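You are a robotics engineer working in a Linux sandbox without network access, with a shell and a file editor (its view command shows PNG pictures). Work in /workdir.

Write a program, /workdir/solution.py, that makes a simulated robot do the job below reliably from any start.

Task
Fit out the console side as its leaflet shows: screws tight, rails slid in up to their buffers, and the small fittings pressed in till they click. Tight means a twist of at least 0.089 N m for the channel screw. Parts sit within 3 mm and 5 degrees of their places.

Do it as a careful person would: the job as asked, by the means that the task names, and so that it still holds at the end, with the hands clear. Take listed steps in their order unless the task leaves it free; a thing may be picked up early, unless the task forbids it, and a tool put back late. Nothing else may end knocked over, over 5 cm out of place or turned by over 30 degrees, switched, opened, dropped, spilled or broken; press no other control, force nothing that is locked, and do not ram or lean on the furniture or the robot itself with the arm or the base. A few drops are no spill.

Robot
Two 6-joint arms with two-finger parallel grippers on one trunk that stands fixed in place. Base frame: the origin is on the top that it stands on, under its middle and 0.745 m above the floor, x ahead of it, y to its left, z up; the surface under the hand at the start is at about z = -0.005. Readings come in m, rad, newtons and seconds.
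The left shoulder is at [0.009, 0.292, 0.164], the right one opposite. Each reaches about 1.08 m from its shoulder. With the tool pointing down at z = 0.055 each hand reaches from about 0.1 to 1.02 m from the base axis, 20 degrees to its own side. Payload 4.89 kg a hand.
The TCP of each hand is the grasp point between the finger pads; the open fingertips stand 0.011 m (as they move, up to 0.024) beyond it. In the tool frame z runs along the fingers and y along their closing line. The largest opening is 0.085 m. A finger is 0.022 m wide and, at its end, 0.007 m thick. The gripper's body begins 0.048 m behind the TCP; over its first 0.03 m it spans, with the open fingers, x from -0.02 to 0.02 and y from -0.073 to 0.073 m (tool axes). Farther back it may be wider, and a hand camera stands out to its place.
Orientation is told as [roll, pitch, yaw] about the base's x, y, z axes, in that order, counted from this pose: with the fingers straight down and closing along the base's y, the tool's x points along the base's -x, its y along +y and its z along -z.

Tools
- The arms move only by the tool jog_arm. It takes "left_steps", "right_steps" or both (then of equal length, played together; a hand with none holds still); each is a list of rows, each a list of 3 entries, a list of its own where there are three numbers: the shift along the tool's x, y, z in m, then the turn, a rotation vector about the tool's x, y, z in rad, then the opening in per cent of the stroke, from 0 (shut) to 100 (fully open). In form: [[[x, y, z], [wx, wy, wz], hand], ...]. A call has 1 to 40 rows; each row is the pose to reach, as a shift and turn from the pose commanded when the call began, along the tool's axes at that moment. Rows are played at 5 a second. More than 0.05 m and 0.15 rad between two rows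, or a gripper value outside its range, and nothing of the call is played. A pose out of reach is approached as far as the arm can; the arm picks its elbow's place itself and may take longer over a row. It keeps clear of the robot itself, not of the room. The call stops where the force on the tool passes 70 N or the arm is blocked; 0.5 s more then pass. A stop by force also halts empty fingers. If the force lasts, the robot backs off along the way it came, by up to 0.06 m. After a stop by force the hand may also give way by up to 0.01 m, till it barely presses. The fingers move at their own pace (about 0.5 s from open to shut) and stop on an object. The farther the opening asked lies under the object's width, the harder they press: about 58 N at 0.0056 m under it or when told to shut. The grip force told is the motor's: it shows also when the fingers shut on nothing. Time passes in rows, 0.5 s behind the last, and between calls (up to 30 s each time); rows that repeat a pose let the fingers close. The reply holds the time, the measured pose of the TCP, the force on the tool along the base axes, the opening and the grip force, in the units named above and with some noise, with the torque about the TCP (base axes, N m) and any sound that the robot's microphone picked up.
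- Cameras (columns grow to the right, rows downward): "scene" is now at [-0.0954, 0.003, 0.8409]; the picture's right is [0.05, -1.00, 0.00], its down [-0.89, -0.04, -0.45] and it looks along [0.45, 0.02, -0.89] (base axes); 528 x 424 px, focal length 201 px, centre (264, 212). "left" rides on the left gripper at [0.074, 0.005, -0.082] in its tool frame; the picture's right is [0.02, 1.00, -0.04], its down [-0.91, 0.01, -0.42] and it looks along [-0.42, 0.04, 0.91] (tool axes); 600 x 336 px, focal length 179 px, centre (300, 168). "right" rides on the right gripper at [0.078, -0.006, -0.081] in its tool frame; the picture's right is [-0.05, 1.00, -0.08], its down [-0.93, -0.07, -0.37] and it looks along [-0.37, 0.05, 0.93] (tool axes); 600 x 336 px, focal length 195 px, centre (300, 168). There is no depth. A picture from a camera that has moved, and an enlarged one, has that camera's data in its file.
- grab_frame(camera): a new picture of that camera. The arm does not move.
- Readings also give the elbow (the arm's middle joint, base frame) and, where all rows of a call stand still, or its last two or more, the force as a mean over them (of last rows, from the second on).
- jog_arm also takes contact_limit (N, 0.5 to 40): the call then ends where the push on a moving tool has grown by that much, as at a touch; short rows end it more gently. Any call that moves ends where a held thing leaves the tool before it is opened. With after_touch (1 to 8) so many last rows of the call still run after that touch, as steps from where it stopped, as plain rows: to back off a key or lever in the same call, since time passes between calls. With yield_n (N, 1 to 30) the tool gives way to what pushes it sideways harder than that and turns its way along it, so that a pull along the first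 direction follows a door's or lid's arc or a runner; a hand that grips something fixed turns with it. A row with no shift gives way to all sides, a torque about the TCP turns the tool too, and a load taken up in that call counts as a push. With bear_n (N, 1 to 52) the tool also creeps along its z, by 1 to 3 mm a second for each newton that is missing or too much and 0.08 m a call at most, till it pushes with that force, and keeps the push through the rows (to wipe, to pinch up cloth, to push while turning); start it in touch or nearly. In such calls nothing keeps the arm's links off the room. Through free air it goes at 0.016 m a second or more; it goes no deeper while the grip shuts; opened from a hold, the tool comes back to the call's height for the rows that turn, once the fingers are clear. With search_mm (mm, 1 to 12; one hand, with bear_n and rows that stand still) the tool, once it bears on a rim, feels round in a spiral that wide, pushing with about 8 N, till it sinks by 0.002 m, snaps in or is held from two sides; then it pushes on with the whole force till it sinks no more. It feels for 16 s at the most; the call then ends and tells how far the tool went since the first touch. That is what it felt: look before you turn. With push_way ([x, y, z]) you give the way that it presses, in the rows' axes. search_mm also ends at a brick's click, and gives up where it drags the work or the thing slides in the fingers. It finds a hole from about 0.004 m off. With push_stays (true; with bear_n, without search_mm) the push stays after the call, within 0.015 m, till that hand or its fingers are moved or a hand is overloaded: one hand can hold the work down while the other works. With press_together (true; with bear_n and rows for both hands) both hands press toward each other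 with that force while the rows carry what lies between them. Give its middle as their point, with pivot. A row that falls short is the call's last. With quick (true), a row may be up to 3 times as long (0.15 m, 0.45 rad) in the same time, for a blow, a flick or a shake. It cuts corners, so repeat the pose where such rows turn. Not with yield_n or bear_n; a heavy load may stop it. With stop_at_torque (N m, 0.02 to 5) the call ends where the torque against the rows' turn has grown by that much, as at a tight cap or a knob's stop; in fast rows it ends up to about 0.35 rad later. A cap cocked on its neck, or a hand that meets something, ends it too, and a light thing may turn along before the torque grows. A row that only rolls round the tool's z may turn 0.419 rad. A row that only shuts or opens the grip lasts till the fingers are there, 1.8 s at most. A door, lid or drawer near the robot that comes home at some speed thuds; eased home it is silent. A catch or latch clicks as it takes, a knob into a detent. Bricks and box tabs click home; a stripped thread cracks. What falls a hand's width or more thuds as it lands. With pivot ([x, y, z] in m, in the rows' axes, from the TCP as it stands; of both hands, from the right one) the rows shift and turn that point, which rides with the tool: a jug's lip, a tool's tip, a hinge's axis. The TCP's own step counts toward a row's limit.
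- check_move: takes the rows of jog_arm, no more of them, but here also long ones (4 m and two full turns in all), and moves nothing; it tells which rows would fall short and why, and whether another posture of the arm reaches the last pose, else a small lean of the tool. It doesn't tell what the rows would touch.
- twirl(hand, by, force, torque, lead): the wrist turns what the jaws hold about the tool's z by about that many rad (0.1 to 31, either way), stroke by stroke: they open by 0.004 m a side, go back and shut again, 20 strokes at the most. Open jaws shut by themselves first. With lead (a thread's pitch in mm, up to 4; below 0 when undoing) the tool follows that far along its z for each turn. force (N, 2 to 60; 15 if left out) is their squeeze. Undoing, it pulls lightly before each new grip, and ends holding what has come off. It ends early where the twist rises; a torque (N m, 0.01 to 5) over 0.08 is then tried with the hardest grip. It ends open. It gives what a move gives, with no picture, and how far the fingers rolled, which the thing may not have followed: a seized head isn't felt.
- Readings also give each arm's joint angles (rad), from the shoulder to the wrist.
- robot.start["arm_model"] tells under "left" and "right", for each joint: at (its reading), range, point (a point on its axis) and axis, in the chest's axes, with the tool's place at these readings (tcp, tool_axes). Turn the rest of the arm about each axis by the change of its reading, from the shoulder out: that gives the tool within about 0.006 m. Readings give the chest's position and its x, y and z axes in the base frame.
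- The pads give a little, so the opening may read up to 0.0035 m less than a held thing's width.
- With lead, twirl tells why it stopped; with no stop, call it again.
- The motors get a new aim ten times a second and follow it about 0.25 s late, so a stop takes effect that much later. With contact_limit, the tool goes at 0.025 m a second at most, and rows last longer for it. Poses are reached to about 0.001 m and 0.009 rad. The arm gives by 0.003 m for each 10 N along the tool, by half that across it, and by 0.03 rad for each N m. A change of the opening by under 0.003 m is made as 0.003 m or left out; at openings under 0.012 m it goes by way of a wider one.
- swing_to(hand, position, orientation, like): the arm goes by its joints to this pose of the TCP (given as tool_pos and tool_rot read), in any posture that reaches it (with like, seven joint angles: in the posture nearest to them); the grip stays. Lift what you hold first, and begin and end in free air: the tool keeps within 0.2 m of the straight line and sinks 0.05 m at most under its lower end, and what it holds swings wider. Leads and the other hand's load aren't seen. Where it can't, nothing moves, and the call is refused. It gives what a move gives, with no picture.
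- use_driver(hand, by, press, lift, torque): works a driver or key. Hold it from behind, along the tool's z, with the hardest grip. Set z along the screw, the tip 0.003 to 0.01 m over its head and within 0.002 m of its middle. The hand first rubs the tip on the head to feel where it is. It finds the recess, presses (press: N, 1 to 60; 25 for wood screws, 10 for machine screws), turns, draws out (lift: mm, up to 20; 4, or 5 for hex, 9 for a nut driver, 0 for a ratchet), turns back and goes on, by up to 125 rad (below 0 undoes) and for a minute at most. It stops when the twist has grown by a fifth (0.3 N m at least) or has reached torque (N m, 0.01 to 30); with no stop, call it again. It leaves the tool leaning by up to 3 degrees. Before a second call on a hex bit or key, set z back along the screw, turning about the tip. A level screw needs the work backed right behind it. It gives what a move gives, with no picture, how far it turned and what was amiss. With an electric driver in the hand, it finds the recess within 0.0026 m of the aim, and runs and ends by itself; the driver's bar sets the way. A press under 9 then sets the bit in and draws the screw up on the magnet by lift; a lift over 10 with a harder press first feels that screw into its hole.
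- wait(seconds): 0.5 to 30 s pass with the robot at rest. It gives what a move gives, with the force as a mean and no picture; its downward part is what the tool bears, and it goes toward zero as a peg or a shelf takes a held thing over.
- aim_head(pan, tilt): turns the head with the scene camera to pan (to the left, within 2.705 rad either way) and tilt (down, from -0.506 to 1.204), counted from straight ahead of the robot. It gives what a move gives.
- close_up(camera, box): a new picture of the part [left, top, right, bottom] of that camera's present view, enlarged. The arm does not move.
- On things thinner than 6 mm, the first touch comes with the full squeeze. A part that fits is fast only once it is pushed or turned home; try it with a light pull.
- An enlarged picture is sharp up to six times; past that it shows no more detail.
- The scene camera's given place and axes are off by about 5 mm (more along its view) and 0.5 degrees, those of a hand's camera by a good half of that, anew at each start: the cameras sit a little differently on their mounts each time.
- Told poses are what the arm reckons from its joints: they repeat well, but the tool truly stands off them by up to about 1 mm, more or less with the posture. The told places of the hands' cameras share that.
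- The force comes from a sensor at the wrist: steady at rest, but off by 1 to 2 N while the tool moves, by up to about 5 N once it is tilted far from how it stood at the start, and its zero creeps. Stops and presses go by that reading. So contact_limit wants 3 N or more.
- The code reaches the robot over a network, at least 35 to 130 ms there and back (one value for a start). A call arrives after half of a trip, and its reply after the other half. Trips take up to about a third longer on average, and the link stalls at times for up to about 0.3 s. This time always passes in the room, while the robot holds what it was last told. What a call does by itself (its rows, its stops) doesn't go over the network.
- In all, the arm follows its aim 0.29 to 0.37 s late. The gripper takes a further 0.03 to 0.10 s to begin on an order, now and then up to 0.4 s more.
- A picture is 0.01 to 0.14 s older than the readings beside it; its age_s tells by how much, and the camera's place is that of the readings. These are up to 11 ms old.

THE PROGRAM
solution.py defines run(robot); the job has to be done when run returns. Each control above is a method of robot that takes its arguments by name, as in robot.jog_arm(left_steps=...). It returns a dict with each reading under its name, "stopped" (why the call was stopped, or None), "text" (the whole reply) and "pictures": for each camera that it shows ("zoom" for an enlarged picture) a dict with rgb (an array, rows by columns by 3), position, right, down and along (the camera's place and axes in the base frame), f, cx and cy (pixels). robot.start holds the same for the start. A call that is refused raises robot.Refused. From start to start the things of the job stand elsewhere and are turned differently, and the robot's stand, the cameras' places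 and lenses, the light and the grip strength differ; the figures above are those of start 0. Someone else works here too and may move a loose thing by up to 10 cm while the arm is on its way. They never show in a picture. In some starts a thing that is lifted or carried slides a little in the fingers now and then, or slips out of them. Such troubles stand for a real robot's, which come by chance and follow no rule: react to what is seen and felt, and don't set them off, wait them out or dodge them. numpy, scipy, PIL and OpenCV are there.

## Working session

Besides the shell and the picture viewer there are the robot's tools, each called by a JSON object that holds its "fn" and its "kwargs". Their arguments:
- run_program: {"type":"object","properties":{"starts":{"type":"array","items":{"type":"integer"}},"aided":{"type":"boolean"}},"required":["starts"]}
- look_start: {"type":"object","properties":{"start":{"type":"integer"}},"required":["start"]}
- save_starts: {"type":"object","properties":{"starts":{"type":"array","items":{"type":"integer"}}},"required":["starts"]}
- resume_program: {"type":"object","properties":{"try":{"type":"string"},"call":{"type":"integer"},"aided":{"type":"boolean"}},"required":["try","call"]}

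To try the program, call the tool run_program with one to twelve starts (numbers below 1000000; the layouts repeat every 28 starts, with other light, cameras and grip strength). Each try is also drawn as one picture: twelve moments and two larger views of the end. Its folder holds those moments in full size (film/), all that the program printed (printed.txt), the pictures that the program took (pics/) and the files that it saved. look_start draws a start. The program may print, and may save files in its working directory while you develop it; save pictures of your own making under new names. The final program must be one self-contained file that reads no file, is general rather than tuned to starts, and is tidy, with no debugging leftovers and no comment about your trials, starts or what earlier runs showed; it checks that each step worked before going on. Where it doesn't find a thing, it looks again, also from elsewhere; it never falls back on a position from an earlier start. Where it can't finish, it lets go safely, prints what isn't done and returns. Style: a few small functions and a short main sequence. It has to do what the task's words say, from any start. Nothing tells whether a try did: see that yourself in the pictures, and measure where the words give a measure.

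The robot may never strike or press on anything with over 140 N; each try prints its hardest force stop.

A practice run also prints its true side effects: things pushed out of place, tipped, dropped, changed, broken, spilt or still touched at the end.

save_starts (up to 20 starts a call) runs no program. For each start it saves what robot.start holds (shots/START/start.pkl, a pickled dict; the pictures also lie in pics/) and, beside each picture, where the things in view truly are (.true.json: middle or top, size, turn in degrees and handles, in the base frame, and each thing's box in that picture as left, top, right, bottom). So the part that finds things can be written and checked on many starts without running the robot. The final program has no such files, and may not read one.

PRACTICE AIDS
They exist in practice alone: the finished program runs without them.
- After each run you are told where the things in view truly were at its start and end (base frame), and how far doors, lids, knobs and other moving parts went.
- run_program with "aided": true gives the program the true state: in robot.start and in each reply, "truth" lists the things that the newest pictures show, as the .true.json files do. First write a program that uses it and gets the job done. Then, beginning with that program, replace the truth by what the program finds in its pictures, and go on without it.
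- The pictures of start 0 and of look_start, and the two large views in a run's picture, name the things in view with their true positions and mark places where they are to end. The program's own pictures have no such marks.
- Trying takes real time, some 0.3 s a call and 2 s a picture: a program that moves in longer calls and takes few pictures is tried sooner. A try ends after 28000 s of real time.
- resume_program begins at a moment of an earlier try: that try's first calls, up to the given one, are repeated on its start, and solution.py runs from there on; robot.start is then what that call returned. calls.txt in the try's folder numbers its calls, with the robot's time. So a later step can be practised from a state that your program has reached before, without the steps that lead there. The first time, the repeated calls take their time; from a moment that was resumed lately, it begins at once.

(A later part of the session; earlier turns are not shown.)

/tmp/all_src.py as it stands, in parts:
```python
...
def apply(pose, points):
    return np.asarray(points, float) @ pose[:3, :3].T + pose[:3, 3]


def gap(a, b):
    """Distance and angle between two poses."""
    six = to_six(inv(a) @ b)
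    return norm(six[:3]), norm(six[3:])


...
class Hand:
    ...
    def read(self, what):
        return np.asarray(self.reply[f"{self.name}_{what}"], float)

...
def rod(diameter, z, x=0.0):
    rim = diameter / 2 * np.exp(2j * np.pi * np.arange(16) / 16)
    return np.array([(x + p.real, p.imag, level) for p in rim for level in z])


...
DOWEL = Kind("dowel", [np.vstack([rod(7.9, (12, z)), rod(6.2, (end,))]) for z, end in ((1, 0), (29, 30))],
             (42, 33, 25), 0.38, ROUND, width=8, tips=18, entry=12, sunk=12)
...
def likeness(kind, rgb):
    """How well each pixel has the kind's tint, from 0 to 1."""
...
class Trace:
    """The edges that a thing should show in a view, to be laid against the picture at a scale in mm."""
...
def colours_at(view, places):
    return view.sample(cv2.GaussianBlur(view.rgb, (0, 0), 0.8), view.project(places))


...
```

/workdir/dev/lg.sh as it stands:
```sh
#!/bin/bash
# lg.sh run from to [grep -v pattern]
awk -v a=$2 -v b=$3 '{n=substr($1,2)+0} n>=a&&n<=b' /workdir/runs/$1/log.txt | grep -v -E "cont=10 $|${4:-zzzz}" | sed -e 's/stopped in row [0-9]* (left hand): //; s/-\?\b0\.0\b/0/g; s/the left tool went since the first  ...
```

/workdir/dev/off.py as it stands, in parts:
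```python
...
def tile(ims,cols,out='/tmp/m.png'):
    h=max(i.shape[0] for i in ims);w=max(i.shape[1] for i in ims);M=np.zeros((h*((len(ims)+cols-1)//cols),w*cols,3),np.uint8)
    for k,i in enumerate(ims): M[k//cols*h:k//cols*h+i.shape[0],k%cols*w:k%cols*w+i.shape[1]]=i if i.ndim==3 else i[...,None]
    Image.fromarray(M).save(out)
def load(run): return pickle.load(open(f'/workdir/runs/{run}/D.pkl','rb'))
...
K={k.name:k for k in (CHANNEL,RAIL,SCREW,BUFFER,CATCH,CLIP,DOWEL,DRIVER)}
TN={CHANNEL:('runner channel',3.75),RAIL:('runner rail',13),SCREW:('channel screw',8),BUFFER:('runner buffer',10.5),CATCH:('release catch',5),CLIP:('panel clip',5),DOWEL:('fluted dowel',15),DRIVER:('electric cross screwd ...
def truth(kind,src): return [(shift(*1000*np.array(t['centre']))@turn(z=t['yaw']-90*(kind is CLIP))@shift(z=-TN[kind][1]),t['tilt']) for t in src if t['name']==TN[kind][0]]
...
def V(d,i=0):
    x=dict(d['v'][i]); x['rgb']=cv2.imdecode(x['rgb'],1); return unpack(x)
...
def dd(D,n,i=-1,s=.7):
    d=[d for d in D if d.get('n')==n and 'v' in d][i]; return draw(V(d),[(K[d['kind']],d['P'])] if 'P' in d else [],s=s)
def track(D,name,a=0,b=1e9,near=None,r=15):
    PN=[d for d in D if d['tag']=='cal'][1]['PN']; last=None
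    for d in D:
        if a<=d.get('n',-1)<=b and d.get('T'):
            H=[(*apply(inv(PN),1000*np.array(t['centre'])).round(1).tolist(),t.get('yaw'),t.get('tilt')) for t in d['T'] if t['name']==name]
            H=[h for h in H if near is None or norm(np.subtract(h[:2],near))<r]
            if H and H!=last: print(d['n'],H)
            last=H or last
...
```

```bash
cd /workdir && dev/lg.sh 049_start3 82 100; dev/lg.sh 049_start3 216 240; echo; dev/lg.sh 049_start3 626 760 'spot|find' | cut -c1-170 | head -60
```

```text
#82 PLAN channel at [-325 -27 -33 0 -1] tool [-295 -27 -9 0 -1] c7 w45 goal [-21 -45 0 0 0] tool [9 -45 24 0 0]
#85 spot channel 1.13 [-0.3 -0.3 0 0 0 0.1] true[0.1 -0.5 0.1 -0.5]t0
#85 spot channel 0.53 [0.8 0.3 0 0 0 0] true[-0.6 0.5 0.1 179.7]t0
#85 spot channel 1.13 [0 0 0 0 0 0] true[0.1 -0.5 0.1 -0.4]t0
#87 spot channel 1.17 [0.1 -0.1 0 0 0 0] true[0 -0.4 0.1 -0.4]t0
#87 spot channel 0.45 [0.4 0.2 0 0 0 -0.1] true[-0.5 0.4 0.1 179.6]t0
#87 spot channel 1.17 [0 0 0 0 0 0] true[0 -0.4 0.1 -0.4]t0
#94 jog l [-320.9 -27.7 50.2] F [-1 -1 0] w0.0 the held thing left the tool
#94 !! STOP the held thing left the tool
#94 !! TROUBLE the left arm was the held thing left the tool
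#216 PLAN channel at [-334 -117 -33 0 -8] tool [-314 -120 -8 30 -8] c31 w45 goal [-21 45 0 0 0] tool [-0 45 25 30 0]
#219 spot channel 1.16 [-0.6 -0.4 0 0 0 0.1] true[0.7 0.2 0.1 0]t0
#219 spot channel 0.53 [1.7 0.2 0 0 0 0.1] true[-1.8 -0.1 0.1 -180.0]t0
#219 spot channel 1.16 [0 0 0 0 0 0] true[0.7 0.3 0.1 0]t0
#221 spot channel 1.04 [0.3 0.1 0 0 0 -0.1] true[0.4 0.2 0.1 0]t0
#221 spot channel 0.48 [-0.5 -0.2 0 0 0 0.1] true[-0.2 -0.1 0.1 179.9]t0
#221 spot channel 1.04 [0 0 0 0 0 0] true[0.4 0.2 0.1 0]t0
#229 check_load channel 1.09 [0.6 0.2 -8.0 0 -6.8 0.1] true[1.0 -0.2 -0.9 -0.2]t5
#231 jog l [-21.1 45.2 6.1] F [-0 -0 -1] w44.7 cont=5 touch
#231 height 4.4
#232 jog l [-23.2 44.5 -4.9] F [1 -1 -0] w45.3 bear=10 sear=4 went: [-0.0009, 0.0019, -0.0058] | it sank and bears again, or is held from two sides
#239 inspect channel 1.33 [-0.9 -0.5 -4.3 0 0.4 -0.1] true[2.0 0.1 4.5 -0.1]t0
#239 !! TROUBLE the channel's pegs are not in their holes

#626 FOLLOW [324.1 0 -86.8] true
#626 PART buffer
#628 PLAN buffer at [219 -39 -26 0 -15] tool [219 -39 10 0 -15] c2 w26 goal [92 -45 2 0 -0] tool [92 -45 39 0 -0]
#642 DROP buffer [92 -45 75 180 -180]
#642 !! TROUBLE dropped
#655 CHANGES [119 -49 -3] [61 26 18] [77 75 -31] [17 66 -3]
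#664 LOCATE buffer 0.98 [116 -49 21 179 0] true[-0.1 0.4 -0.6 1.6]t0
#667 hole False
#673 PLAN buffer at [116 -49 21 179 0] tool [121 -49 25 0 0] c193 w26 goal [59 -88 24 150 -135] tool [63 -90 28 30 43]
#673 !! TROUBLE the left arm has no free way
#720 !! no plan buffer
#720 !! TROUBLE the buffer cannot be gripped
#722 jog l [224.4 -17.5 32.5] F [-0 0 -0] w33.9 left hand out of reach, approached as far as the arm can: row 1 (row 1: joint 3 at its end (1 is at the shoulder); short b
#723 jog l [224.4 -17.5 33.3] F [0 0 -0] w33.9 left hand out of reach, approached as far as the arm can: row 1 (row 1: joint 3 at its end (1 is at the shoulder); short by
#724 jog l [224.5 -17.5 34.5] F [1 0 -1] w33.9 left hand out of reach, approached as far as the arm can: row 1 (row 1: joint 3 at its end (1 is at the shoulder); short by
#724 !! TROUBLE the left arm does not get to its aim
#724 PART buffer
#724 !! TROUBLE the left arm has no free way
#726 jog l [225.1 -17.4 36.1] F [-0 0 -1] w85.2 left hand out of reach, approached as far as the arm can: row 1 (row 1: joint 3 at its end (1 is at the shoulder); short b
#727 jog l [225.7 -16.9 37.4] F [0 1 -1] w85.2 left hand out of reach, approached as far as the arm can: row 1 (row 1: joint 3 at its end (1 is at the shoulder); short by
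#728 jog l [225.6 -16.9 38.6] F [-0 1 -1] w85.2 left hand out of reach, approached as far as the arm can: row 1 (row 1: joint 3 at its end (1 is at the shoulder); short b
#728 !! TROUBLE the left arm does not get to its aim
#729 FOLLOW [323.7 0.6 -86.7] true
#729 PART clip
```

```bash
cd /workdir && cat src/d_sight.py
```

```text
# ---------------------------------------------------------------- finding things in pictures

WOOD = (40, 33, 27)


def finger_solids(tool, opening):
    half, tip = opening / 2 + 0.3, tip_reach(opening)
    solids = both_sides(box(22, (half, half + 6), (tip - 37, tip)),
                        box(15, (half + 6, half + 13), (tip - 40, tip - 7)),
                        np.vstack([box(38, (half + 1, half + 20), (tip - 45, tip - 38)),
                                   box(40, (6, 70), (-90, tip - 75))]))
    return [planes_of(solid) @ inv(tool) for solid in solids + [box(60, 80, (-130, -72))]]


def likeness(kind, rgb):
    """How well each pixel has the kind's tint, from 0 to 1."""
    if not kind.tint:
        return np.ones_like(rgb[..., 0])
    tint = 100 * (rgb + 1) / (rgb + 1).sum(-1, keepdims=True)
    slack = max(6.0, 0.55 * norm(np.subtract(kind.tint, WOOD)))
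    miss = ((tint - np.float32(kind.tint)) ** 2).sum(-1) / np.float32(slack ** 2)
    return 1 / (1 + miss ** 3 + (rgb.mean(-1) / kind.shade) ** 6)


def first_hits(solids, eye, rays):
    """For each ray: how far it gets, and the solid and the face's normal that it meets there."""
    depth, index, normal = np.full(len(rays), 1e6), np.full(len(rays), -1), np.zeros((len(rays), 3))
    for k, planes in enumerate(solids):
        slope = rays @ planes[:, :3].T + 1e-12
        ways = -(planes[:, :3] @ eye + planes[:, 3]) / slope
        ways_in = np.where(slope < 0, ways, -np.inf)
        way_in = ways_in.max(1)
        hit = (way_in > 0) & (way_in < np.minimum(depth, np.where(slope > 0, ways, np.inf).min(1)))
        depth[hit], index[hit], normal[hit] = way_in[hit], k, planes[ways_in.argmax(1)[hit], :3]
    return depth, index, normal


class Trace:
    """The edges that a thing should show in a view, to be laid against the picture at a scale in mm."""

    def __init__(self, kind, pose, view, scale):
        eye, (points, tangents) = apply(inv(pose), view.pose[:3, 3]), kind.edges.transpose(1, 0, 2)
        distance = norm(points - eye, axis=1)
        across = np.cross(points - eye, tangents)
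        across /= norm(across, axis=1, keepdims=True)
        solids = kind.planes + [planes @ pose for planes in view.screens]
        depth, index, normal = map(np.array, zip(*(
            first_hits(solids, eye, (points + way * across - eye) / distance[:, None]) for way in (0.12, -0.12))))
        on_thing = (index >= 0) & (index < len(kind.planes))
        edge = (((normal[0] * normal[1]).sum(1) < 0.8) | (abs(depth[0] - depth[1]) > 2)
                | (np.isin(index, kind.marks).sum(0) == 1))
        seen = (edge & on_thing.any(0) & (abs(depth.min(0) - distance) < 2)
                & view.shows(view.project(apply(pose, points)), 3))
        self.view, self.points, self.across = view, points[seen], across[seen]
        self.bare = np.mean((index.min(0) < len(kind.planes)) | (depth.min(0) > distance - 2))
        self.inside = (1.0 * on_thing[0] - on_thing[1])[seen]  # 1 or -1 on the outline, by the side the thing is on
        step = max(1.0, scale * view.f / distance.mean())
        self.scale = step * distance.mean() / view.f
        offsets = view.project(apply(pose, self.points + self.across)) - view.project(apply(pose, self.points))
        self.offsets = step * offsets / norm(offsets, axis=1, keepdims=True)
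        vivid = 2 * view.rgb - view.rgb.mean(2, keepdims=True)
        tinted = likeness(kind, cv2.GaussianBlur(view.rgb, (0, 0), 0.8))
        self.image = cv2.GaussianBlur(np.dstack([vivid, tinted]), (0, 0), 0.6 * step)

    def evidence(self, poses):
        """For each pose and edge point: how plain the edge is there, and how well the tint ends there."""
        pixels = self.view.project(self.points @ poses[:, :3, :3].transpose(0, 2, 1) + poses[:, None, :3, 3])
        a, b = (self.view.sample(self.image, pixels + way * self.offsets) for way in (1, -1))
        contrast = abs(a - b)[..., :3].sum(-1) / ((a + b)[..., :3].sum(-1) + 90)
        return contrast / (contrast + 0.08), (a - b)[..., 3] * self.inside


def fit(kind, views, guess, frame, spread):
    """Lays a thing's edges on the views. It may be off the guess by `spread` (mm, degrees) in the frame's axes.

    Gives its pose, and how clearly it shows there: about 1 where it is in plain view.
    """
    free = np.diag(spread)[np.flatnonzero(spread)]

    def poses(errors):
        six = errors @ free
        moves = np.tile(np.eye(4), (len(six), 1, 1))
        moves[:, :3, 3], moves[:, :3, :3] = six[:, :3], Rotation.from_rotvec(six[:, 3:], degrees=True).as_matrix()
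        return frame @ moves @ inv(frame) @ guess

    def best_of(errors):
        scores = np.hstack([sum(trace.evidence(poses(errors))) for trace in traces]).mean(1)
        return errors[np.argmax(scores - 0.004 * (errors ** 2).sum(1) - (abs(errors) > 2.5).sum(1))]

    error, units = np.zeros(len(free)), np.eye(len(free))
    reach = max(0.8, min(max(spread[:3]), 0.3 * np.median(np.ptp(kind.bounds, axis=0)), 30))
    for scale in np.geomspace(reach, 0.35, 5):
        pose = poses(error[None])[0]
        traces = [trace for trace in (Trace(kind, pose, view, scale) for view in views) if len(trace.points) > 8]
        if not traces:
            return guess, 0.0
        if scale == reach:
            error = best_of(np.random.default_rng(0).normal(0, 0.7, (400, len(free))))
        slopes = np.vstack([np.transpose([((apply(inv(pose) @ moved, trace.points) - trace.points) * trace.across).sum(1)
                                          for moved in poses(error + 0.01 * units)]) / trace.scale
                            for trace in traces]) / 0.01
        for way in 2 * list(np.linalg.svd(slopes, full_matrices=False)[2]):
            step = min(0.1, 0.25 / (abs(slopes @ way).max() + 1e-6))
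            error = best_of(error + np.arange(-20, 21)[:, None] * step * way)
    pose = poses(error[None])[0]
    return pose, clearness(traces, pose) / kind.plain


def clearest(results):
    return max(results, key=lambda result: result[1], default=(None, 0.0))


def refit(kind, views, guess, frame, near, far, pitches=(0,)):
    """A fit within the spread `near`, unless one within the spread `far` round one of the pitches is much clearer."""
    close = clearest(fit(kind, views, guess, frame, np.multiply(near, share)) for share in (0.35, 1))
    wide = clearest(fit(kind, views, frame @ turn(y=pitch) @ inv(frame) @ guess, frame, far) for pitch in pitches)
    if wide[1] < close[1] + 0.1:
        return close
    return clearest([wide, fit(kind, views, wide[0], frame, np.multiply(far, 0.4))])


def clearness(traces, pose):
    """How much better the edges lie on the pictures at this pose than a little beside it."""
    gains = []
    for trace in traces:
        beside = [shift(*6 * trace.scale * trace.view.pose[:3, :2] @ (np.cos(a), np.sin(a)))
                  for a in np.arange(8) * np.pi / 4]
        edges, tints = trace.evidence(np.array([np.eye(4)] + beside) @ pose)
        inner = trace.view.project(apply(pose, 0.7 * trace.points + 0.3 * trace.points.mean(0)))
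        tinted = min(1.0, 1.5 * trace.view.sample(trace.image, inner)[:, 3].mean())
        gains.append(tinted * min(1.0, 3 * trace.bare) * ((edges + tints)[0] - np.median((edges + tints)[1:], axis=0)))
    return float(np.concatenate(gains).mean())


def standing_out(rgb):
    """How much each pixel differs from those round it, from 0 to 1."""
    ground = cv2.medianBlur(np.clip(rgb, 0, 255).astype(np.uint8), 41).astype(np.float32)
    contrast = abs(rgb - ground).sum(2) / ((rgb + ground).sum(2) + 30)
    return contrast / (contrast + 0.08)


def colours_at(view, places):
    return view.sample(cv2.GaussianBlur(view.rgb, (0, 0), 0.8), view.project(places))


def in_sight(view, places):
    eye = view.pose[:3, 3]
    free = first_hits(view.screens, eye, (places - eye).reshape(-1, 3))[0] > 0.85
    return view.shows(view.project(places)) & free.reshape(places.shape[:-1])


def relief(views, places, level):
    """How plainly something at the places rises over the ground: two views then show the ground behind it differently."""
    signs = []
    for view in views:
        behind = view.on_level(view.project(places), level)
        a, b = (colours_at(other, behind) for other in views)
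        signs.append(standing_out(a - b + np.median(b)) * np.all([in_sight(other, behind) for other in views], axis=0))
    return np.min(signs, axis=0)


def likely_places(kind, views, panel, ground, size, count):
    """Frames on the ground where the pictures look most like a thing of this kind and size, with scores."""
    cell, level = min(size[:2]) / 8, panel[2, 3] + ground[1][2]
    rim = apply(inv(panel), views[0].on_level(views[0].size * [(0, 0), (0, 1), (1, 0), (1, 1)], level))
    low, high = np.clip([rim.min(0), rim.max(0)], *np.clip(ground, -620, 620))[:, :2]
    x, y = np.meshgrid(*(np.arange(a - 8 * cell, b + 8 * cell, cell) for a, b in zip(low, high)))
    places = apply(panel, np.dstack([x, y, 0 * x + ground[1][2] + size[2] / 2]))
    signs = likeness(kind, colours_at(views[0], places)) * in_sight(views[0], places)
    if kind.turns == ROUND:
        signs = (0.5 + 0.5 * signs) * relief(views, places, level)
    elif not kind.long:
        signs *= standing_out(colours_at(views[0], places))
    yaws, scores = np.arange(0, 180, 4 if kind.long else 15), []
    half = int(norm(size[:2]) / 2 / cell) + 4
    grid = cell * (np.arange(-half, half + 1) + 1j * np.arange(-half, half + 1)[:, None])
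    for yaw in yaws:
        local = grid * np.exp(-1j * np.radians(yaw))
        beyond = np.maximum(abs(local.real) - size[0] / 2, abs(local.imag) - size[1] / 2) / cell
        inner, ring = beyond <= 0, (beyond > 0) & (beyond < 3.5)
        scores.append(cv2.filter2D(signs, -1, inner / inner.sum() - ring / ring.sum(), borderType=cv2.BORDER_CONSTANT))
    best, yaw = np.max(scores, axis=0), yaws[np.argmax(scores, axis=0)]
    peaks = map(tuple, np.argwhere((best > 0.08) & (best == cv2.dilate(best, np.ones((11, 11))))))
    return [(panel @ shift(x[peak], y[peak], ground[1][2]) @ turn(z=yaw[peak]), best[peak])
            for peak in sorted(peaks, key=lambda peak: -best[peak])[:count]]


def find(kind, views, panel, ground, rest, count):
    """Poses, with their clearness, at which the thing may lie in the posture `rest` on a box in the panel's frame."""
    corners = apply(rest, kind.corners)
    low, high = np.maximum(corners.min(0), (-1e3, -1e3, 0)), corners.max(0)
    size, upright = high - low, rest[2, 2] > 0.9
    turns = [a for a in range(0, 360, 90 if max(size[:2]) < 2 * min(size[:2]) else 180)
             if not (a and upright and (a in kind.turns or a - 90 in kind.turns[1:]))]
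    found = []
    for place, score in likely_places(kind, views, panel @ shift(z=low[2]), ground, size, count):
        ray = place[:3, 3] - views[0].pose[:3, 3]
        slack = 3 + size[:2] / 15 + 0.4 * size[2] * norm(ray[:2]) / -ray[2]
        spread = (2, 2, 0, 0, 0, 0) if upright and kind.turns == ROUND else (*slack, 0, 0, 0, 4 if kind.long else 20)
        centred = shift(*-(low + high)[:2] / 2, -low[2]) @ rest
        pose, clear = clearest(fit(kind, views, place @ turn(z=a) @ centred, place @ turn(z=a), spread) for a in turns)
        found.append((pose, min(clear, 2.5 * score) if kind.turns == ROUND else clear))
    return found
```

```bash
cd /workdir; grep -E "PLAN|DROP|LOCATE|!!|PART" runs/049_start6/log.txt | awk '{n=substr($1,2)+0} n>=716' | cut -c1-140 | head -40; echo;  grep -E "PLAN|DROP|LOCATE|!!|PART" runs/049_start11/log.txt | awk '{n=substr($1,2)+0} n>=189 && n<450 || n>1245' | cut -c1-140 | head -60
```

```text
#716 PART dowel
#724 PLAN dowel at [215 -114 -38 0 15] tool [215 -114 4 0 15] c0 w8 goal [-110 107 -12 0 15] tool [-110 107 30 0 15]
#738 DROP dowel [214 -115 75 180 -165]
#738 !! TROUBLE dropped
#757 LOCATE dowel 0.00 [140 -56 -53 0 93] true[-62.3 -70.9 15.6]t0
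#766 LOCATE dowel 0.62 [193 -29 -23 88 91] true[-3.8 -20.1 -99.7]t0
#775 LOCATE dowel 0.31 [163 -63 -40 104 -91] true[-2.5 60.5 29.1]t0
#784 LOCATE dowel 0.00 [26 76 -32 0 93] true[-200.8 -177.0 -5.4]t0
#793 LOCATE dowel 0.47 [156 -79 -6 78 -96] true[27.4 59.7 8.3]t0
#797 PLAN dowel at [192 1 -22 92 -89] tool [192 -21 -2 0 90] c186 w8 goal [66 -81 4 90 -135] tool [50 -96 25 2 44]
#800 !! not taken dowel w16.0 True
#803 PLAN dowel at [192 -5 -22 92 -88] tool [192 -27 -2 0 90] c186 w9 goal [66 -81 4 90 -135] tool [50 -96 25 2 43]
#812 !! not taken dowel w16.6 False
#831 LOCATE dowel 0.88 [197 -4 -22 143 -87] true[-73.6 48.9 51.9]t0
#831 !! no plan dowel
#831 !! TROUBLE the dowel cannot be gripped
#851 LOCATE dowel 0.52 [173 -28 -22 92 91] true[-3.2 -40.2 -101.0]t0
#860 LOCATE dowel 0.30 [214 -9 8 142 -177] true[53.4 91.6 11.3]t0
#864 PLAN dowel at [172 2 -24 88 -89] tool [185 -12 -9 15 10] c245 w30 goal [66 -81 4 90 -135] tool [61 -98 21 0 -45]
#869 !! not taken dowel w38.4 True
#870 !! no plan dowel
#870 !! TROUBLE the dowel cannot be gripped
#890 LOCATE dowel 0.84 [198 -28 -19 88 91] true[3.9 -14.3 -100.6]t0
#892 PLAN dowel at [197 2 -18 92 -89] tool [198 -33 -1 45 -89] c223 w8 goal [-110 107 -12 0 -30] tool [-126 116 22 47 150]
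#897 !! not taken dowel w16.0 True
#899 PLAN dowel at [196 -1 -18 92 -89] tool [197 -36 -1 45 -89] c223 w8 goal [-110 107 -12 0 -30] tool [-126 116 22 47 150]
#904 !! not taken dowel w16.0 True
#906 PLAN dowel at [197 -8 -18 92 -88] tool [198 -43 -1 45 -88] c223 w8 goal [-110 107 -12 0 -30] tool [-126 116 22 47 150]
#911 !! not taken dowel w16.0 False
#916 !! TROUBLE the left arm has no free way
#922 !! TROUBLE the left arm has no free way
#926 !! TROUBLE the left arm does not get to its aim
#926 PART dowel
#943 PLAN dowel at [193 0 -38 0 15] tool [193 0 4 0 15] c0 w8 goal [0 107 -12 0 15] tool [0 107 30 0 15]
#946 !! not taken dowel w18.2 False
#948 PLAN dowel at [294 -114 -38 0 15] tool [294 -114 4 0 15] c0 w8 goal [0 107 -12 0 15] tool [0 107 30 0 15]
#962 DROP dowel [255 -85 75 180 -165]
#962 !! TROUBLE dropped
#984 LOCATE dowel 0.48 [272 -123 -47 46 156] true[-3.2 -1.2 16.3]t8
#993 LOCATE dowel 0.84 [197 -2 -21 99 -89] true[-2.4 20.9 95.9]t0

#189 DROP screw [240 -72 55 180 -165]
#189 !! TROUBLE dropped
#211 LOCATE screw 0.00 [-10 33 -18 0 90] true[-107.2 -245.6 -12.7]t78
#220 LOCATE screw 0.56 [88 63 11 83 -3] true[6.1 -139.0 141.2]t78
#229 LOCATE screw 0.51 [64 30 10 141 -26] true[-136.4 5.2 142.3]t78
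#238 LOCATE screw 0.97 [230 -74 -10 152 46] true[4.2 -2.0 5.8]t78
#249 PLAN screw at [230 -74 -10 152 46] tool [240 -63 -1 0 46] c207 w9 goal [-48 92 12 120 180] tool [-56 92 27 32 -0]
#258 !! not taken screw w16.8 False
#277 LOCATE screw 0.32 [207 -77 28 50 153] true[11.3 -23.7 -60.2]t78
#286 LOCATE screw 0.56 [33 60 11 157 56] true[-10.9 -244.3 22.2]t78
#295 LOCATE screw 0.00 [44 78 -46 0 90] true[-156.0 -190.5 15.3]t78
#301 LOCATE screw 0.00 [76 -57 -46 0 90] true[-20.9 -159.4 15.3]t78
#310 LOCATE screw 2.10 [240 -82 -24 75 135] true[0.4 0.2 -0.5]t78
#312 PLAN screw at [240 -82 -24 75 135] tool [221 -62 -3 60 135] c244 w9 goal [-91 -45 0 0 -0] tool [-78 -45 33 15 -0]
#318 !! not taken screw w16.4 False
#338 LOCATE screw 2.10 [240 -82 -24 74 135] true[0.3 0.6 -0.6]t78
#340 PLAN screw at [240 -82 -24 74 135] tool [221 -62 -2 60 135] c244 w9 goal [-91 -45 0 0 -0] tool [-78 -45 33 14 0]
#346 !! not taken screw w17.2 False
#366 LOCATE screw 2.21 [240 -82 -24 77 135] true[0.5 0.3 -0.5]t78
#368 PLAN screw at [240 -82 -24 77 135] tool [221 -63 -4 60 135] c232 w9 goal [240 -72 -30 0 -60] tool [246 -84 1 17 -60]
#375 !! not taken screw w16.4 False
#395 LOCATE screw 0.51 [224 -80 3 65 141] true[18.2 -11.9 -25.3]t78
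#404 LOCATE screw 0.31 [148 -79 -6 179 172] true[-85.3 13.8 9.3]t78
#413 LOCATE screw 0.49 [29 60 9 167 -174] true[248.4 -19.3 -19.8]t78
#419 LOCATE screw 0.00 [146 13 -46 0 90] true[-91.1 -88.7 15.3]t78
#428 LOCATE screw 2.20 [240 -82 -24 75 135] true[0.4 0.1 -0.5]t78
#430 PLAN screw at [240 -82 -24 75 135] tool [220 -62 -2 60 135] c244 w9 goal [-91 -45 0 0 -0] tool [-78 -45 33 15 0]
#436 !! not taken screw w16.4 False
#1247 PLAN dowel at [255 -116 -38 0 15] tool [255 -116 4 0 15] c0 w8 goal [-110 107 -12 0 15] tool [-110 107 30 0 15]
#1250 !! not taken dowel w18.5 False
#1252 PLAN dowel at [334 -115 -38 0 15] tool [334 -115 4 0 15] c0 w8 goal [-110 107 -12 0 15] tool [-110 107 30 0 15]
#1255 !! not taken dowel w18.5 False
#1257 PLAN dowel at [374 -115 -38 0 15] tool [374 -115 4 0 15] c0 w8 goal [-110 107 -12 0 15] tool [-110 107 30 0 15]
#1260 !! not taken dowel w18.5 False
#1263 PLAN dowel at [415 -114 -38 0 -0] tool [415 -114 4 0 -0] c1 w8 goal [-110 107 -12 0 -0] tool [-110 107 30 0 -0]
#1266 !! not taken dowel w18.5 False
#1280 PLAN dowel at [270 -23 -38 0 15] tool [270 -23 4 0 15] c0 w8 goal [-110 107 -12 0 15] tool [-110 107 30 0 15]
#1283 !! not taken dowel w18.5 False
#1291 PLAN dowel at [295 -114 -38 0 15] tool [295 -114 4 0 15] c3 w8 goal [-110 107 -12 0 15] tool [-110 107 30 0 15]
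#1294 !! not taken dowel w18.5 False
#1296 PLAN dowel at [268 33 -38 0 45] tool [274 39 5 20 45] c23 w8 goal [-110 107 -12 0 45] tool [-104 113 31 20 45]
#1299 !! not taken dowel w18.5 False
#1319 PLAN dowel at [215 -116 -38 0 15] tool [215 -116 4 0 15] c3 w8 goal [-110 107 -12 0 15] tool [-110 107 30 0 15]
#1322 !! not taken dowel w18.5 False
#1339 PLAN dowel at [411 -134 -38 0 -15] tool [407 -133 5 10 165] c15 w8 goal [-110 107 -12 0 -15] tool [-114 108 31 10 165]
#1344 !! not taken dowel w18.5 True
#1349 PLAN dowel at [412 -130 -38 0 -15] tool [412 -130 4 0 -15] c2 w8 goal [-110 107 -12 0 -15] tool [-110 107 30 0 -15]
#1352 !! not taken dowel w18.5 False
#1354 PLAN dowel at [278 7 -38 0 60] tool [274 0 5 20 -120] c24 w8 goal [-110 107 -12 0 60] tool [-114 100 31 20 -120]
#1357 !! not taken dowel w18.5 False
#1391 LOCATE dowel 0.00 [79 -59 -53 0 90] true[-57.1 -136.8 15.3]t0
#1400 LOCATE dowel 0.42 [163 19 -48 15 93] true[0.5 146.1 -26.5]t0
#1409 LOCATE dowel 0.00 [69 -29 5 83 178] true[-59.4 57.9 -165.7]t0
#1418 LOCATE dowel 0.00 [345 -71 -53 0 90] true[-44.2 90.2 15.3]t0
#1427 LOCATE dowel 0.30 [340 -69 -22 107 104] true[-59.7 71.1 -38.1]t0
#1435 PLAN dowel at [214 -117 -38 0 15] tool [214 -117 4 0 15] c0 w8 goal [-110 107 -12 0 15] tool [-110 107 30 0 15]
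#1438 !! not taken dowel w18.5 False
#1439 !! TROUBLE the dowel cannot be gripped
#1442 PLAN dowel at [334 -115 -38 0 15] tool [334 -115 4 0 15] c0 w8 goal [-110 107 -12 0 15] tool [-110 107 30 0 15]
#1445 !! not taken dowel w18.5 False
```

```bash
cd /workdir && dev/lg.sh 049_start11 189 203; dev/lg.sh 049_start11 312 320;  dev/lg.sh 049_start11 1230 1256; grep -E "STOP" runs/049_start11/log.txt | cut -c1-170; echo; dev/lg.sh 049_start6 738 749; cat runs/049_start11/printed.txt | cut -c1-600 | tail -12
```

```text
#189 DROP screw [240 -72 55 180 -165]
#189 !! TROUBLE dropped
#202 CHANGES [-10 33 -10] [83 66 4] [72 299 18] [71 32 -3]
#312 PLAN screw at [240 -82 -24 75 135] tool [221 -62 -3 60 135] c244 w9 goal [-91 -45 0 0 -0] tool [-78 -45 33 15 -0]
#315 spot screw 1.84 [0 -0.2 0.1 -0.1 0 0] true[-0.7 -0.1 -0.8]t78
#317 spot screw 2.07 [0 -0.1 0.1 -0.7 0 -0.2] true[-0.7 -0.1 -0.8]t78
#318 jog l [214.1 -56.7 2.7] F [-0 0 3] w16.4 cont=10 touch
#318 !! not taken screw w16.4 False
#1230 jog l [131.6 -45.0 0.6] F [2 -0 2] w16.0 bear=10 sear=3 went: [0.0006, -0.0007, 0.0001] | it sank and bears again, or is held from two sides
#1231 jog l [131.7 -44.8 0.4] F [0 -1 11] w16.0 bear=10 
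#1232 jog l [131.3 -45.2 -0.4] F [-2 1 21] w16.0 bear=20 heard: snap
#1245 FOLLOW [300.9 74.1 -90.2] true
#1245 PART dowel
#1247 PLAN dowel at [255 -116 -38 0 15] tool [255 -116 4 0 15] c0 w8 goal [-110 107 -12 0 15] tool [-110 107 30 0 15]
#1250 spot dowel 0.27 [-0.4 0.4 0 0 0 0] true[1.2 0.8 0.3]t0
#1250 !! not taken dowel w18.5 False
#1252 PLAN dowel at [334 -115 -38 0 15] tool [334 -115 4 0 15] c0 w8 goal [-110 107 -12 0 15] tool [-110 107 30 0 15]
#1255 spot dowel 0.42 [1.7 -0.5 0 0 0 0] true[-77.3 20.7 0.3]t0
#1255 !! not taken dowel w18.5 False
#729 !! STOP stopped in row 4 (left hand): the force on the tool passed its limit at 70 N (the readings are from after the stop); the
#736 !! STOP stopped in row 4 (left hand): the force on the tool passed its limit at 70 N (the readings are from after the stop); the
#827 !! STOP stopped in row 4 (left hand): the force on the tool passed its limit at 70 N (the readings are from after the stop); the

#738 DROP dowel [214 -115 75 180 -165]
#738 !! TROUBLE dropped
screw 173 666 FAIL the left arm does not get to i; screw 839 125 ok; buffer 974 120 ok; clip 1138 97 ok; dowel 1245 597 FAIL the dowel cannot be gripped; calls 1842 cpu 1086 real 3032
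```

```bash
cd /workdir && cat dev/off.py; ls runs/049_start11 runs/049_start11/film | head -40
```

```text
import glob,json,pickle,sys,time
_src=''.join(open(f).read() for f in sorted(glob.glob('/workdir/src/*.py')))
open('/tmp/all_src.py','w').write(_src)
exec(compile(_src,'/tmp/all_src.py','exec'))
from PIL import Image
np.set_printoptions(precision=2,suppress=True,linewidth=200)
def six(p): return np.r_[p[:3,3],Rotation.from_matrix(p[:3,:3]).as_euler('xyz',degrees=True)]
def loadpic(f,corr=np.eye(4)):
    p=json.load(open(f[:-4]+'.json'));p['rgb']=np.array(Image.open(f).convert('RGB'));return View(p,corr)
def unpack(d):
    v=View.__new__(View);v.__dict__.update(d);v.rgb=v.rgb.astype(np.float32);return v
def ortho(v,P,xr,yr,s,gamma=1,grid=10):
    xs=np.arange(xr[0],xr[1],1/s);ys=np.arange(yr[1],yr[0],-1/s)
    X,Y=np.meshgrid(xs,ys);px=v.project(apply(P,np.dstack([X,Y,0*X]))).astype(np.float32)
    im=cv2.remap(v.rgb,px,None,cv2.INTER_CUBIC);im=(255*(np.clip(im,0,255)/255)**gamma).astype(np.uint8)
    if grid:
        for x in range(int(np.ceil(xr[0]/grid))*grid,int(xr[1]),grid):
            c=int(round((x-xr[0])*s));im[::4,min(c,im.shape[1]-1)]=(0,255,0);cv2.putText(im,str(x),(c+1,10),0,.33,(255,255,0))
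        for y in range(int(np.ceil(yr[0]/grid))*grid,int(yr[1]),grid):
            r=min(int(round((yr[1]-y)*s)),im.shape[0]-1);im[r,::4]=(0,255,0);cv2.putText(im,str(y),(1,r-1),0,.33,(255,255,0))
    return im
def tile(ims,cols,out='/tmp/m.png'):
    h=max(i.shape[0] for i in ims);w=max(i.shape[1] for i in ims);M=np.zeros((h*((len(ims)+cols-1)//cols),w*cols,3),np.uint8)
    for k,i in enumerate(ims): M[k//cols*h:k//cols*h+i.shape[0],k%cols*w:k%cols*w+i.shape[1]]=i if i.ndim==3 else i[...,None]
    Image.fromarray(M).save(out)
def load(run): return pickle.load(open(f'/workdir/runs/{run}/D.pkl','rb'))
def small(im,s): return cv2.resize(np.asarray(im).astype(np.uint8),None,fx=s,fy=s,interpolation=cv2.INTER_AREA)
K={k.name:k for k in (CHANNEL,RAIL,SCREW,BUFFER,CATCH,CLIP,DOWEL,DRIVER)}
TN={CHANNEL:('runner channel',3.75),RAIL:('runner rail',13),SCREW:('channel screw',8),BUFFER:('runner buffer',10.5),CATCH:('release catch',5),CLIP:('panel clip',5),DOWEL:('fluted dowel',15),DRIVER:('electric cross screwdriver',153)}
def truth(kind,src): return [(shift(*1000*np.array(t['centre']))@turn(z=t['yaw']-90*(kind is CLIP))@shift(z=-TN[kind][1]),t['tilt']) for t in src if t['name']==TN[kind][0]]
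def whiteof(D):
    PN=[d for d in D if d['tag']=='cal'][0]['PN']; v=unpack([d for d in D if d['tag']=='done'][0]['v']); wh=np.median(v.sample(v.rgb,v.project(apply(PN,[(x,0,0) for x in range(-30,60,10)]))),0); return wh/wh.mean()
def viewof(d,wh=1,hand='L',PN=None):
    v=unpack(d['v']); v.rgb=(v.rgb/wh).astype(np.float32)
    if 'screens' not in d['v']:
        v.screens=[] if 'scene' in d['tag'] else finger_solids(d[hand],d['w'] if hand=='L' else 70)
        if PN is not None: v.screens.append(planes_of(box((195,435),(-140,40),(-42,TRAY_TOP)))@inv(PN))
    return v
def draw(v,items,s=1,crop=None):
    im=np.clip(v.rgb,0,255).astype(np.uint8); im=cv2.resize(im,None,fx=s,fy=s,interpolation=cv2.INTER_CUBIC if s>1 else cv2.INTER_AREA)
    for kind,P,*txt in items:
        t=Trace(kind,P,v,.3)
        px=(v.project(apply(P,t.points))+.5)*s
        for p,i in zip(px,t.inside): im[int(p[1]),int(p[0])]=(0,255,0) if i else (255,255,0)
        if txt and len(px): cv2.putText(im,txt[0],tuple(px.mean(0).astype(int)+(8,0)),0,.4,(0,255,255))
    if crop and len(px):
        c=np.clip(px.mean(0).astype(int),(crop[0]//2,crop[1]//2),(im.shape[1]-crop[0]//2,im.shape[0]-crop[1]//2)); im=im[c[1]-crop[1]//2:c[1]+crop[1]//2,c[0]-crop[0]//2:c[0]+crop[0]//2]
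    return im
K.update({k.name:k for k in (BIT,STAND,LEAFLET)})
def V(d,i=0):
    x=dict(d['v'][i]); x['rgb']=cv2.imdecode(x['rgb'],1); return unpack(x)
def at(D,n,kind=None): return [d for d in D if d.get('n')==n and kind in(None,d['kind'])][-1]
def roomof(D,n=1e9):
    s=[d for d in D if d['tag']=='snap' and d['n']<=n][-1]; room=Room([d for d in D if d['tag']=='cal'][1]['PN'])
    room.things=[Thing(K[k],np.array(p),f,m) for k,p,f,m in s['things']]; return room
def dd(D,n,i=-1,s=.7):
    d=[d for d in D if d.get('n')==n and 'v' in d][i]; return draw(V(d),[(K[d['kind']],d['P'])] if 'P' in d else [],s=s)
def track(D,name,a=0,b=1e9,near=None,r=15):
    PN=[d for d in D if d['tag']=='cal'][1]['PN']; last=None
    for d in D:
        if a<=d.get('n',-1)<=b and d.get('T'):
            H=[(*apply(inv(PN),1000*np.array(t['centre'])).round(1).tolist(),t.get('yaw'),t.get('tilt')) for t in d['T'] if t['name']==name]
            H=[h for h in H if near is None or norm(np.subtract(h[:2],near))<r]
            if H and H!=last: print(d['n'],H)
            last=H or last
def fakehand(room,side=1):
    class H:
        aim=room.panel@shift(0,0,200); width=20
        def grip(o): pass
        def reaches(*a): return True
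    H.side=side; return H
def pp(room,P): P=inv(room.panel)@P; return np.round([*P[:3,3],np.degrees(np.arccos(np.clip(P[2,2],-1,1))),np.degrees(np.arctan2(P[1,2],P[0,2]))]).astype(int)
runs/049_start11:
D.pkl
calls.txt
film
film.png
log.txt
pics
printed.txt
solution.py

runs/049_start11/film:
00_0s.png
01_39s.png
02_150s.png
03_236s.png
04_383s.png
05_761s.png
06_950s.png
07_1315s.png
08_1641s.png
09_2024s.png
10_2771s.png
11_2939s.png
```

```bash
cd /workdir && cat > /tmp/a.py <<'E'
exec(open('dev/off.py').read())
D=load('049_start11')
print([d['white'] for d in D if d['tag']=='cal'])
ims=[dd(D,n,s=.75) for n in (1250,1255,1260,1322)]
tile(ims,2)
track(D,'fluted dowel',1240,1260)
E
python3 /tmp/a.py | cut -c1-400; dev/lg.sh 049_start11 700 740 | cut -c1-150
```

```text
[array([1.07, 0.96, 0.97], dtype=float32), array([1.07, 0.96, 0.97], dtype=float32)]
1250 [(215.3, -115.7, -22.7, -90.0, 0), (255.3, -115.5, -22.7, -90.0, 0)]
#700 spot screw 1.74 [0 -0.2 -0.1 -0.4 0 -0.1] true[-0.4 -0.2 -0.4]t78
#702 spot screw 1.88 [0 -0.1 -0.1 -0.1 0 0] true[-0.4 -0.1 -0.3]t78
#703 jog l [215.6 -56.8 2.7] F [2 -1 4] w16.4 cont=10 touch
#703 !! not taken screw w16.4 False
#714 CHANGES [237 -76 -31] [98 -62 18] [77 -58 -38] [149 -78 -17]
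#723 LOCATE screw 2.19 [240 -82 -24 77 134] true[0.2 0.4 -0.5]t78
#725 PLAN screw at [240 -82 -24 77 134] tool [222 -63 -4 60 134] c232 w9 goal [240 -72 -30 0 -60] tool [246 -84 1 17 -60]
#728 spot screw 1.83 [0 -0.1 0 0.2 0 0.1] true[-0.6 -0.2 -0.6]t78
#729 jog l [211.5 -52.7 3.7] F [2 -0 1] w17.2 the force on the tool passed its limit at 70 N (the readings are from after the stop)
#729 !! STOP the force on the tool passed its limit at 70 N (the readings are from after the stop); the
#729 !! TROUBLE the left arm was the force on the tool passed its limit at 70 N (the r
#732 PLAN screw at [240 -82 -24 77 135] tool [221 -63 -4 60 135] c232 w9 goal [240 -72 -30 0 -60] tool [246 -84 1 17 -60]
#735 spot screw 1.84 [0 -0.1 -0.2 0.1 0 0] true[-0.6 0 -0.4]t78
#736 jog l [210.6 -53.7 4.2] F [2 0 1] w17.2 the force on the tool passed its limit at 70 N (the readings are from after the stop)
#736 !! STOP the force on the tool passed its limit at 70 N (the readings are from after the stop); the
#736 !! TROUBLE the left arm was the force on the tool passed its limit at 70 N (the r
#739 PLAN screw at [240 -83 -24 77 135] tool [221 -63 -4 60 135] c232 w9 goal [240 -72 -30 0 -60] tool [246 -84 1 17 -60]
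```

View /tmp/m.png

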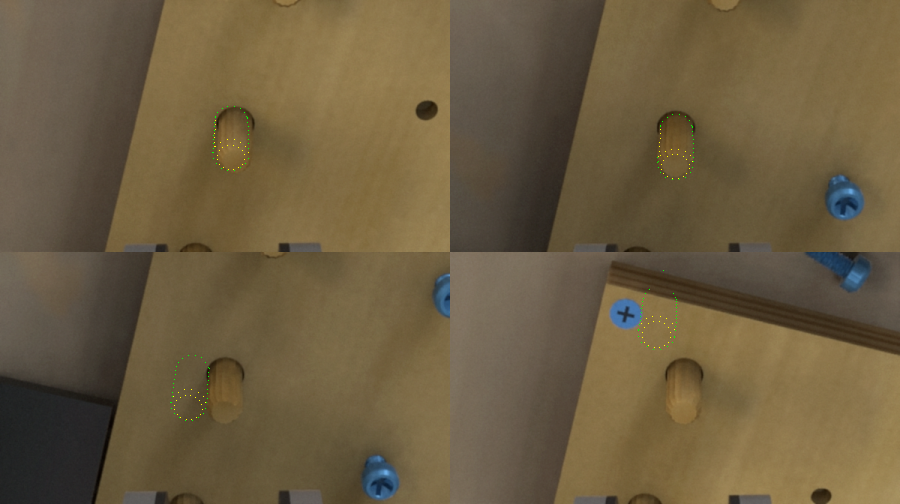

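```bash
cd /workdir && ls runs | tr '\n' ' ' | cut -c1-1500 | tail -c 700; cat dev/fits.py | head -30; cat > /tmp/a.py <<'E'
exec(open('dev/off.py').read())
import os
for run in sorted(os.listdir('runs')):
    if run[:3]<'034' or not os.path.exists(f'runs/{run}/D.pkl'): continue
    D=load(run); T=[];Q=[]
    for d in D:
        if d['tag']=='spot' and d['kind']=='dowel':
            t=[p for p,_ in truth(DOWEL,d['T']) if gap(p,d['P'])[0]<4]
            if t:
                v=V(d); c=colours_at(v,apply(d['P'],rod(4,(18,22,26)))).mean(0); T.append(100*c/c.sum()); Q.append(d['q'])
    if T: print(run,len(T),np.mean(T,0).round(0),'q min %.2f med %.2f'%(min(Q),np.median(Q)))
E
python3 /tmp/a.py
```

```text
t1 024_start12 024_start4 025_start1 025_start10 026_start10 027_start1 027_start10 028_start1 029_start0 029_start10 029_start2 029_start3 029_start5 029_start6 030_start6 031_start6 032_start6 033_start1 033_start10 033_start11 033_start13 033_start2 033_start4 033_start5 033_start7 033_start8 033_start9 034_start5 035_start5 036_start5 037_start5 038_start5 039_start5 040_start5 041_start9 042_start1 042_start10 042_start11 042_start13 042_start14 042_start4 042_start7 042_start8 043_start8 044_start13 045_start13 046_start12 046_start15 046_start16 046_start17 046_start18 046_start32 046_start36 046_start39 046_start41 046_start42 047_start2 048_start3 049_start11 049_start3 049_start6 
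# offline benchmark of the small-part fits; usage: exec, then bench(kinds, tags)
exec(open('/workdir/dev/off.py').read())
import multiprocessing as mp
RUNS=['041_start9','034_start5']+['042_start%d'%k for k in(1,4,7,10,11)]+['029_start%d'%k for k in(0,2,3,10)]
REC=[]
for r in RUNS:
    for d in load(r):
        if d['tag'] in('spot','check_load','inspect') and d['kind'] in('catch','clip','buffer','screw','dowel') and d['n']<750:
            k=K[d['kind']]; T=truth(k,d['T'])
            if not T: continue
            P,t=min(T,key=lambda t:gap(t[0],d['guess'])[0])
            if gap(P,d['guess'])[0]>8 or k is CATCH and gap(P,d['guess'])[1]>30: continue
            REC.append(dict(d,run=r,true=P))
def one(i):
    d=REC[i]; P,q=refit(K[d['kind']],[V(d)],d['guess'],d['frame'],*d['spread'])
    return np.r_[apply(inv(P),d['true'][:3,3]),q]
def bench(kinds,tags=('spot','check_load','inspect'),label=''):
    I=[i for i,d in enumerate(REC) if d['kind'] in kinds and d['tag'] in tags and (d['tag']!='check_load' or d['spread'][1][0]==0)]
    with mp.Pool() as p: R=np.array(p.map(one,I))
    for k in kinds:
        s=label+' '+k
        for t in tags:
            r=R[[REC[i]['kind']==k and REC[i]['tag']==t for i in I]]
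            if len(r):
                e=norm(r[:,:2],axis=1) if t=='spot' else abs(r[:,2])
                s+=' | %s n%d e%.2f max%.1f q%.2f min%.2f'%(t[:5],len(r),e.mean(),e.max(),r[:,3].mean(),r[:,3].min())
        print(s)
    return I,R
034_start5 10 [44. 35. 21.] q min 0.86 med 1.11
039_start5 3 [43. 35. 23.] q min 1.20 med 1.25
040_start5 2 [41. 35. 24.] q min 1.02 med 1.09
041_start9 12 [43. 34. 23.] q min 0.86 med 1.31
042_start1 12 [43. 33. 24.] q min 0.84 med 1.00
042_start10 12 [45. 33. 22.] q min 0.99 med 1.38
042_start7 6 [41. 33. 26.] q min 0.70 med 0.83
046_start12 12 [43. 34. 22.] q min 0.95 med 1.26
046_start15 12 [42. 33. 25.] q min 0.75 med 0.92
046_start16 8 [41. 34. 25.] q min 0.79 med 0.94
046_start17 12 [43. 33. 24.] q min 0.88 med 1.10
046_start18 12 [44. 32. 24.] q min 0.90 med 1.02
046_start41 13 [42. 35. 23.] q min 0.96 med 1.02
047_start2 4 [42. 33. 25.] q min 1.85 med 1.92
049_start11 4 [45. 35. 20.] q min 0.27 med 0.29
049_start6 2 [41. 33. 26.] q min 0.86 med 1.03
```

```bash
cd /workdir && cat > /tmp/a.py <<'E'
exec(open('dev/off.py').read())
import os, multiprocessing as mp
def one(run):
    D=load(run); out={}
    for d in D:
        if d['tag']=='spot' and d['kind'] in K and K[d['kind']] in TN and d['q']>.2:
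            k=K[d['kind']]
            t=[p for p,_ in truth(k,d['T']) if gap(p,d['P'])[0]<3 and (not k.long or gap(p,d['P'])[1]<5)]
            if t and len(out.get(k.name,[]))<6:
                v=V(d); tr=Trace(k,d['P'],v,.35)
                if len(tr.points)<9: continue
                pts=apply(d['P'],.7*tr.points+.3*tr.points.mean(0)); c=colours_at(v,pts)
                out.setdefault(k.name,[]).append(np.r_[100*c.mean(0)/c.mean(0).sum(),likeness(k,c).mean(),d['q']])
    return {k:np.mean(v,0) for k,v in out.items()}
runs=[r for r in sorted(os.listdir('runs')) if r[:3]>='034' and os.path.exists(f'runs/{r}/D.pkl')]
with mp.Pool(2) as p: R=p.map(one,runs)
for k in K:
    A=[(r,x[k]) for r,x in zip(runs,R) if k in x]
    if A:
        M=np.array([a for _,a in A]); print(k,K[k].tint,'mean',M[:,:3].mean(0).round(0),'sd',M[:,:3].std(0).round(1),'worst like',[(A[i][0][4:],*M[i,3:].round(2).tolist()) for i in np.argsort(M[:,3])[:3]],'qmin %.2f'%M[:,4].min())
E
python3 /tmp/a.py
```

```text
channel (30, 32, 38) mean [31. 33. 36.] sd [1.2 0.4 1.2] worst like [('start14', 0.6499999761581421, 1.1799999475479126), ('start9', 0.8999999761581421, 1.059999942779541), ('start15', 0.9200000166893005, 1.1699999570846558)] qmin 1.03
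rail (32, 33, 35) mean [33. 33. 33.] sd [0.9 0.4 0.9] worst like [('start12', 0.7799999713897705, 1.2599999904632568), ('start2', 0.8700000047683716, 1.4199999570846558), ('start9', 0.8700000047683716, 1.0800000429153442)] qmin 1.07
screw (20, 32, 48) mean [20. 34. 46.] sd [1.7 1.4 1.7] worst like [('start42', 0.9100000262260437, 1.6299999952316284), ('start13', 0.949999988079071, 1.6100000143051147), ('start18', 0.9599999785423279, 1.6399999856948853)] qmin 1.47
buffer (17, 30, 53) mean [18. 30. 52.] sd [1.4 1.6 1.7] worst like [('start17', 1.0, 1.3600000143051147), ('start18', 1.0, 1.4199999570846558), ('start6', 1.0, 1.399999976158142)] qmin 1.29
catch (64, 19, 17) mean [63. 22. 14.] sd [4.1 1.7 4.6] worst like [('start4', 0.8600000143051147, 0.8999999761581421), ('start9', 0.9300000071525574, 0.8100000023841858), ('start41', 0.9399999976158142, 0.9700000286102295)] qmin 0.75
clip (48, 30, 22) mean [47. 31. 21.] sd [1.9 1.4 1.4] worst like [('start41', 0.44999998807907104, 0.8399999737739563), ('start6', 0.6499999761581421, 0.8799999952316284), ('start7', 0.6700000166893005, 1.1200000047683716)] qmin 0.56
dowel (42, 33, 25) mean [43. 34. 23.] sd [1.4 1.  1.7] worst like [('start11', 0.4699999988079071, 0.3100000023841858), ('start5', 0.6499999761581421, 1.090000033378601), ('start10', 0.6800000071525574, 1.2300000190734863)] qmin 0.31
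driver (21, 52, 27) mean [26. 45. 30.] sd [1.6 1.4 2. ] worst like [('start32', 0.7699999809265137, 0.8799999952316284), ('start8', 0.8199999928474426, 0.7699999809265137), ('start9', 0.8500000238418579, 0.9100000262260437)] qmin 0.77
```

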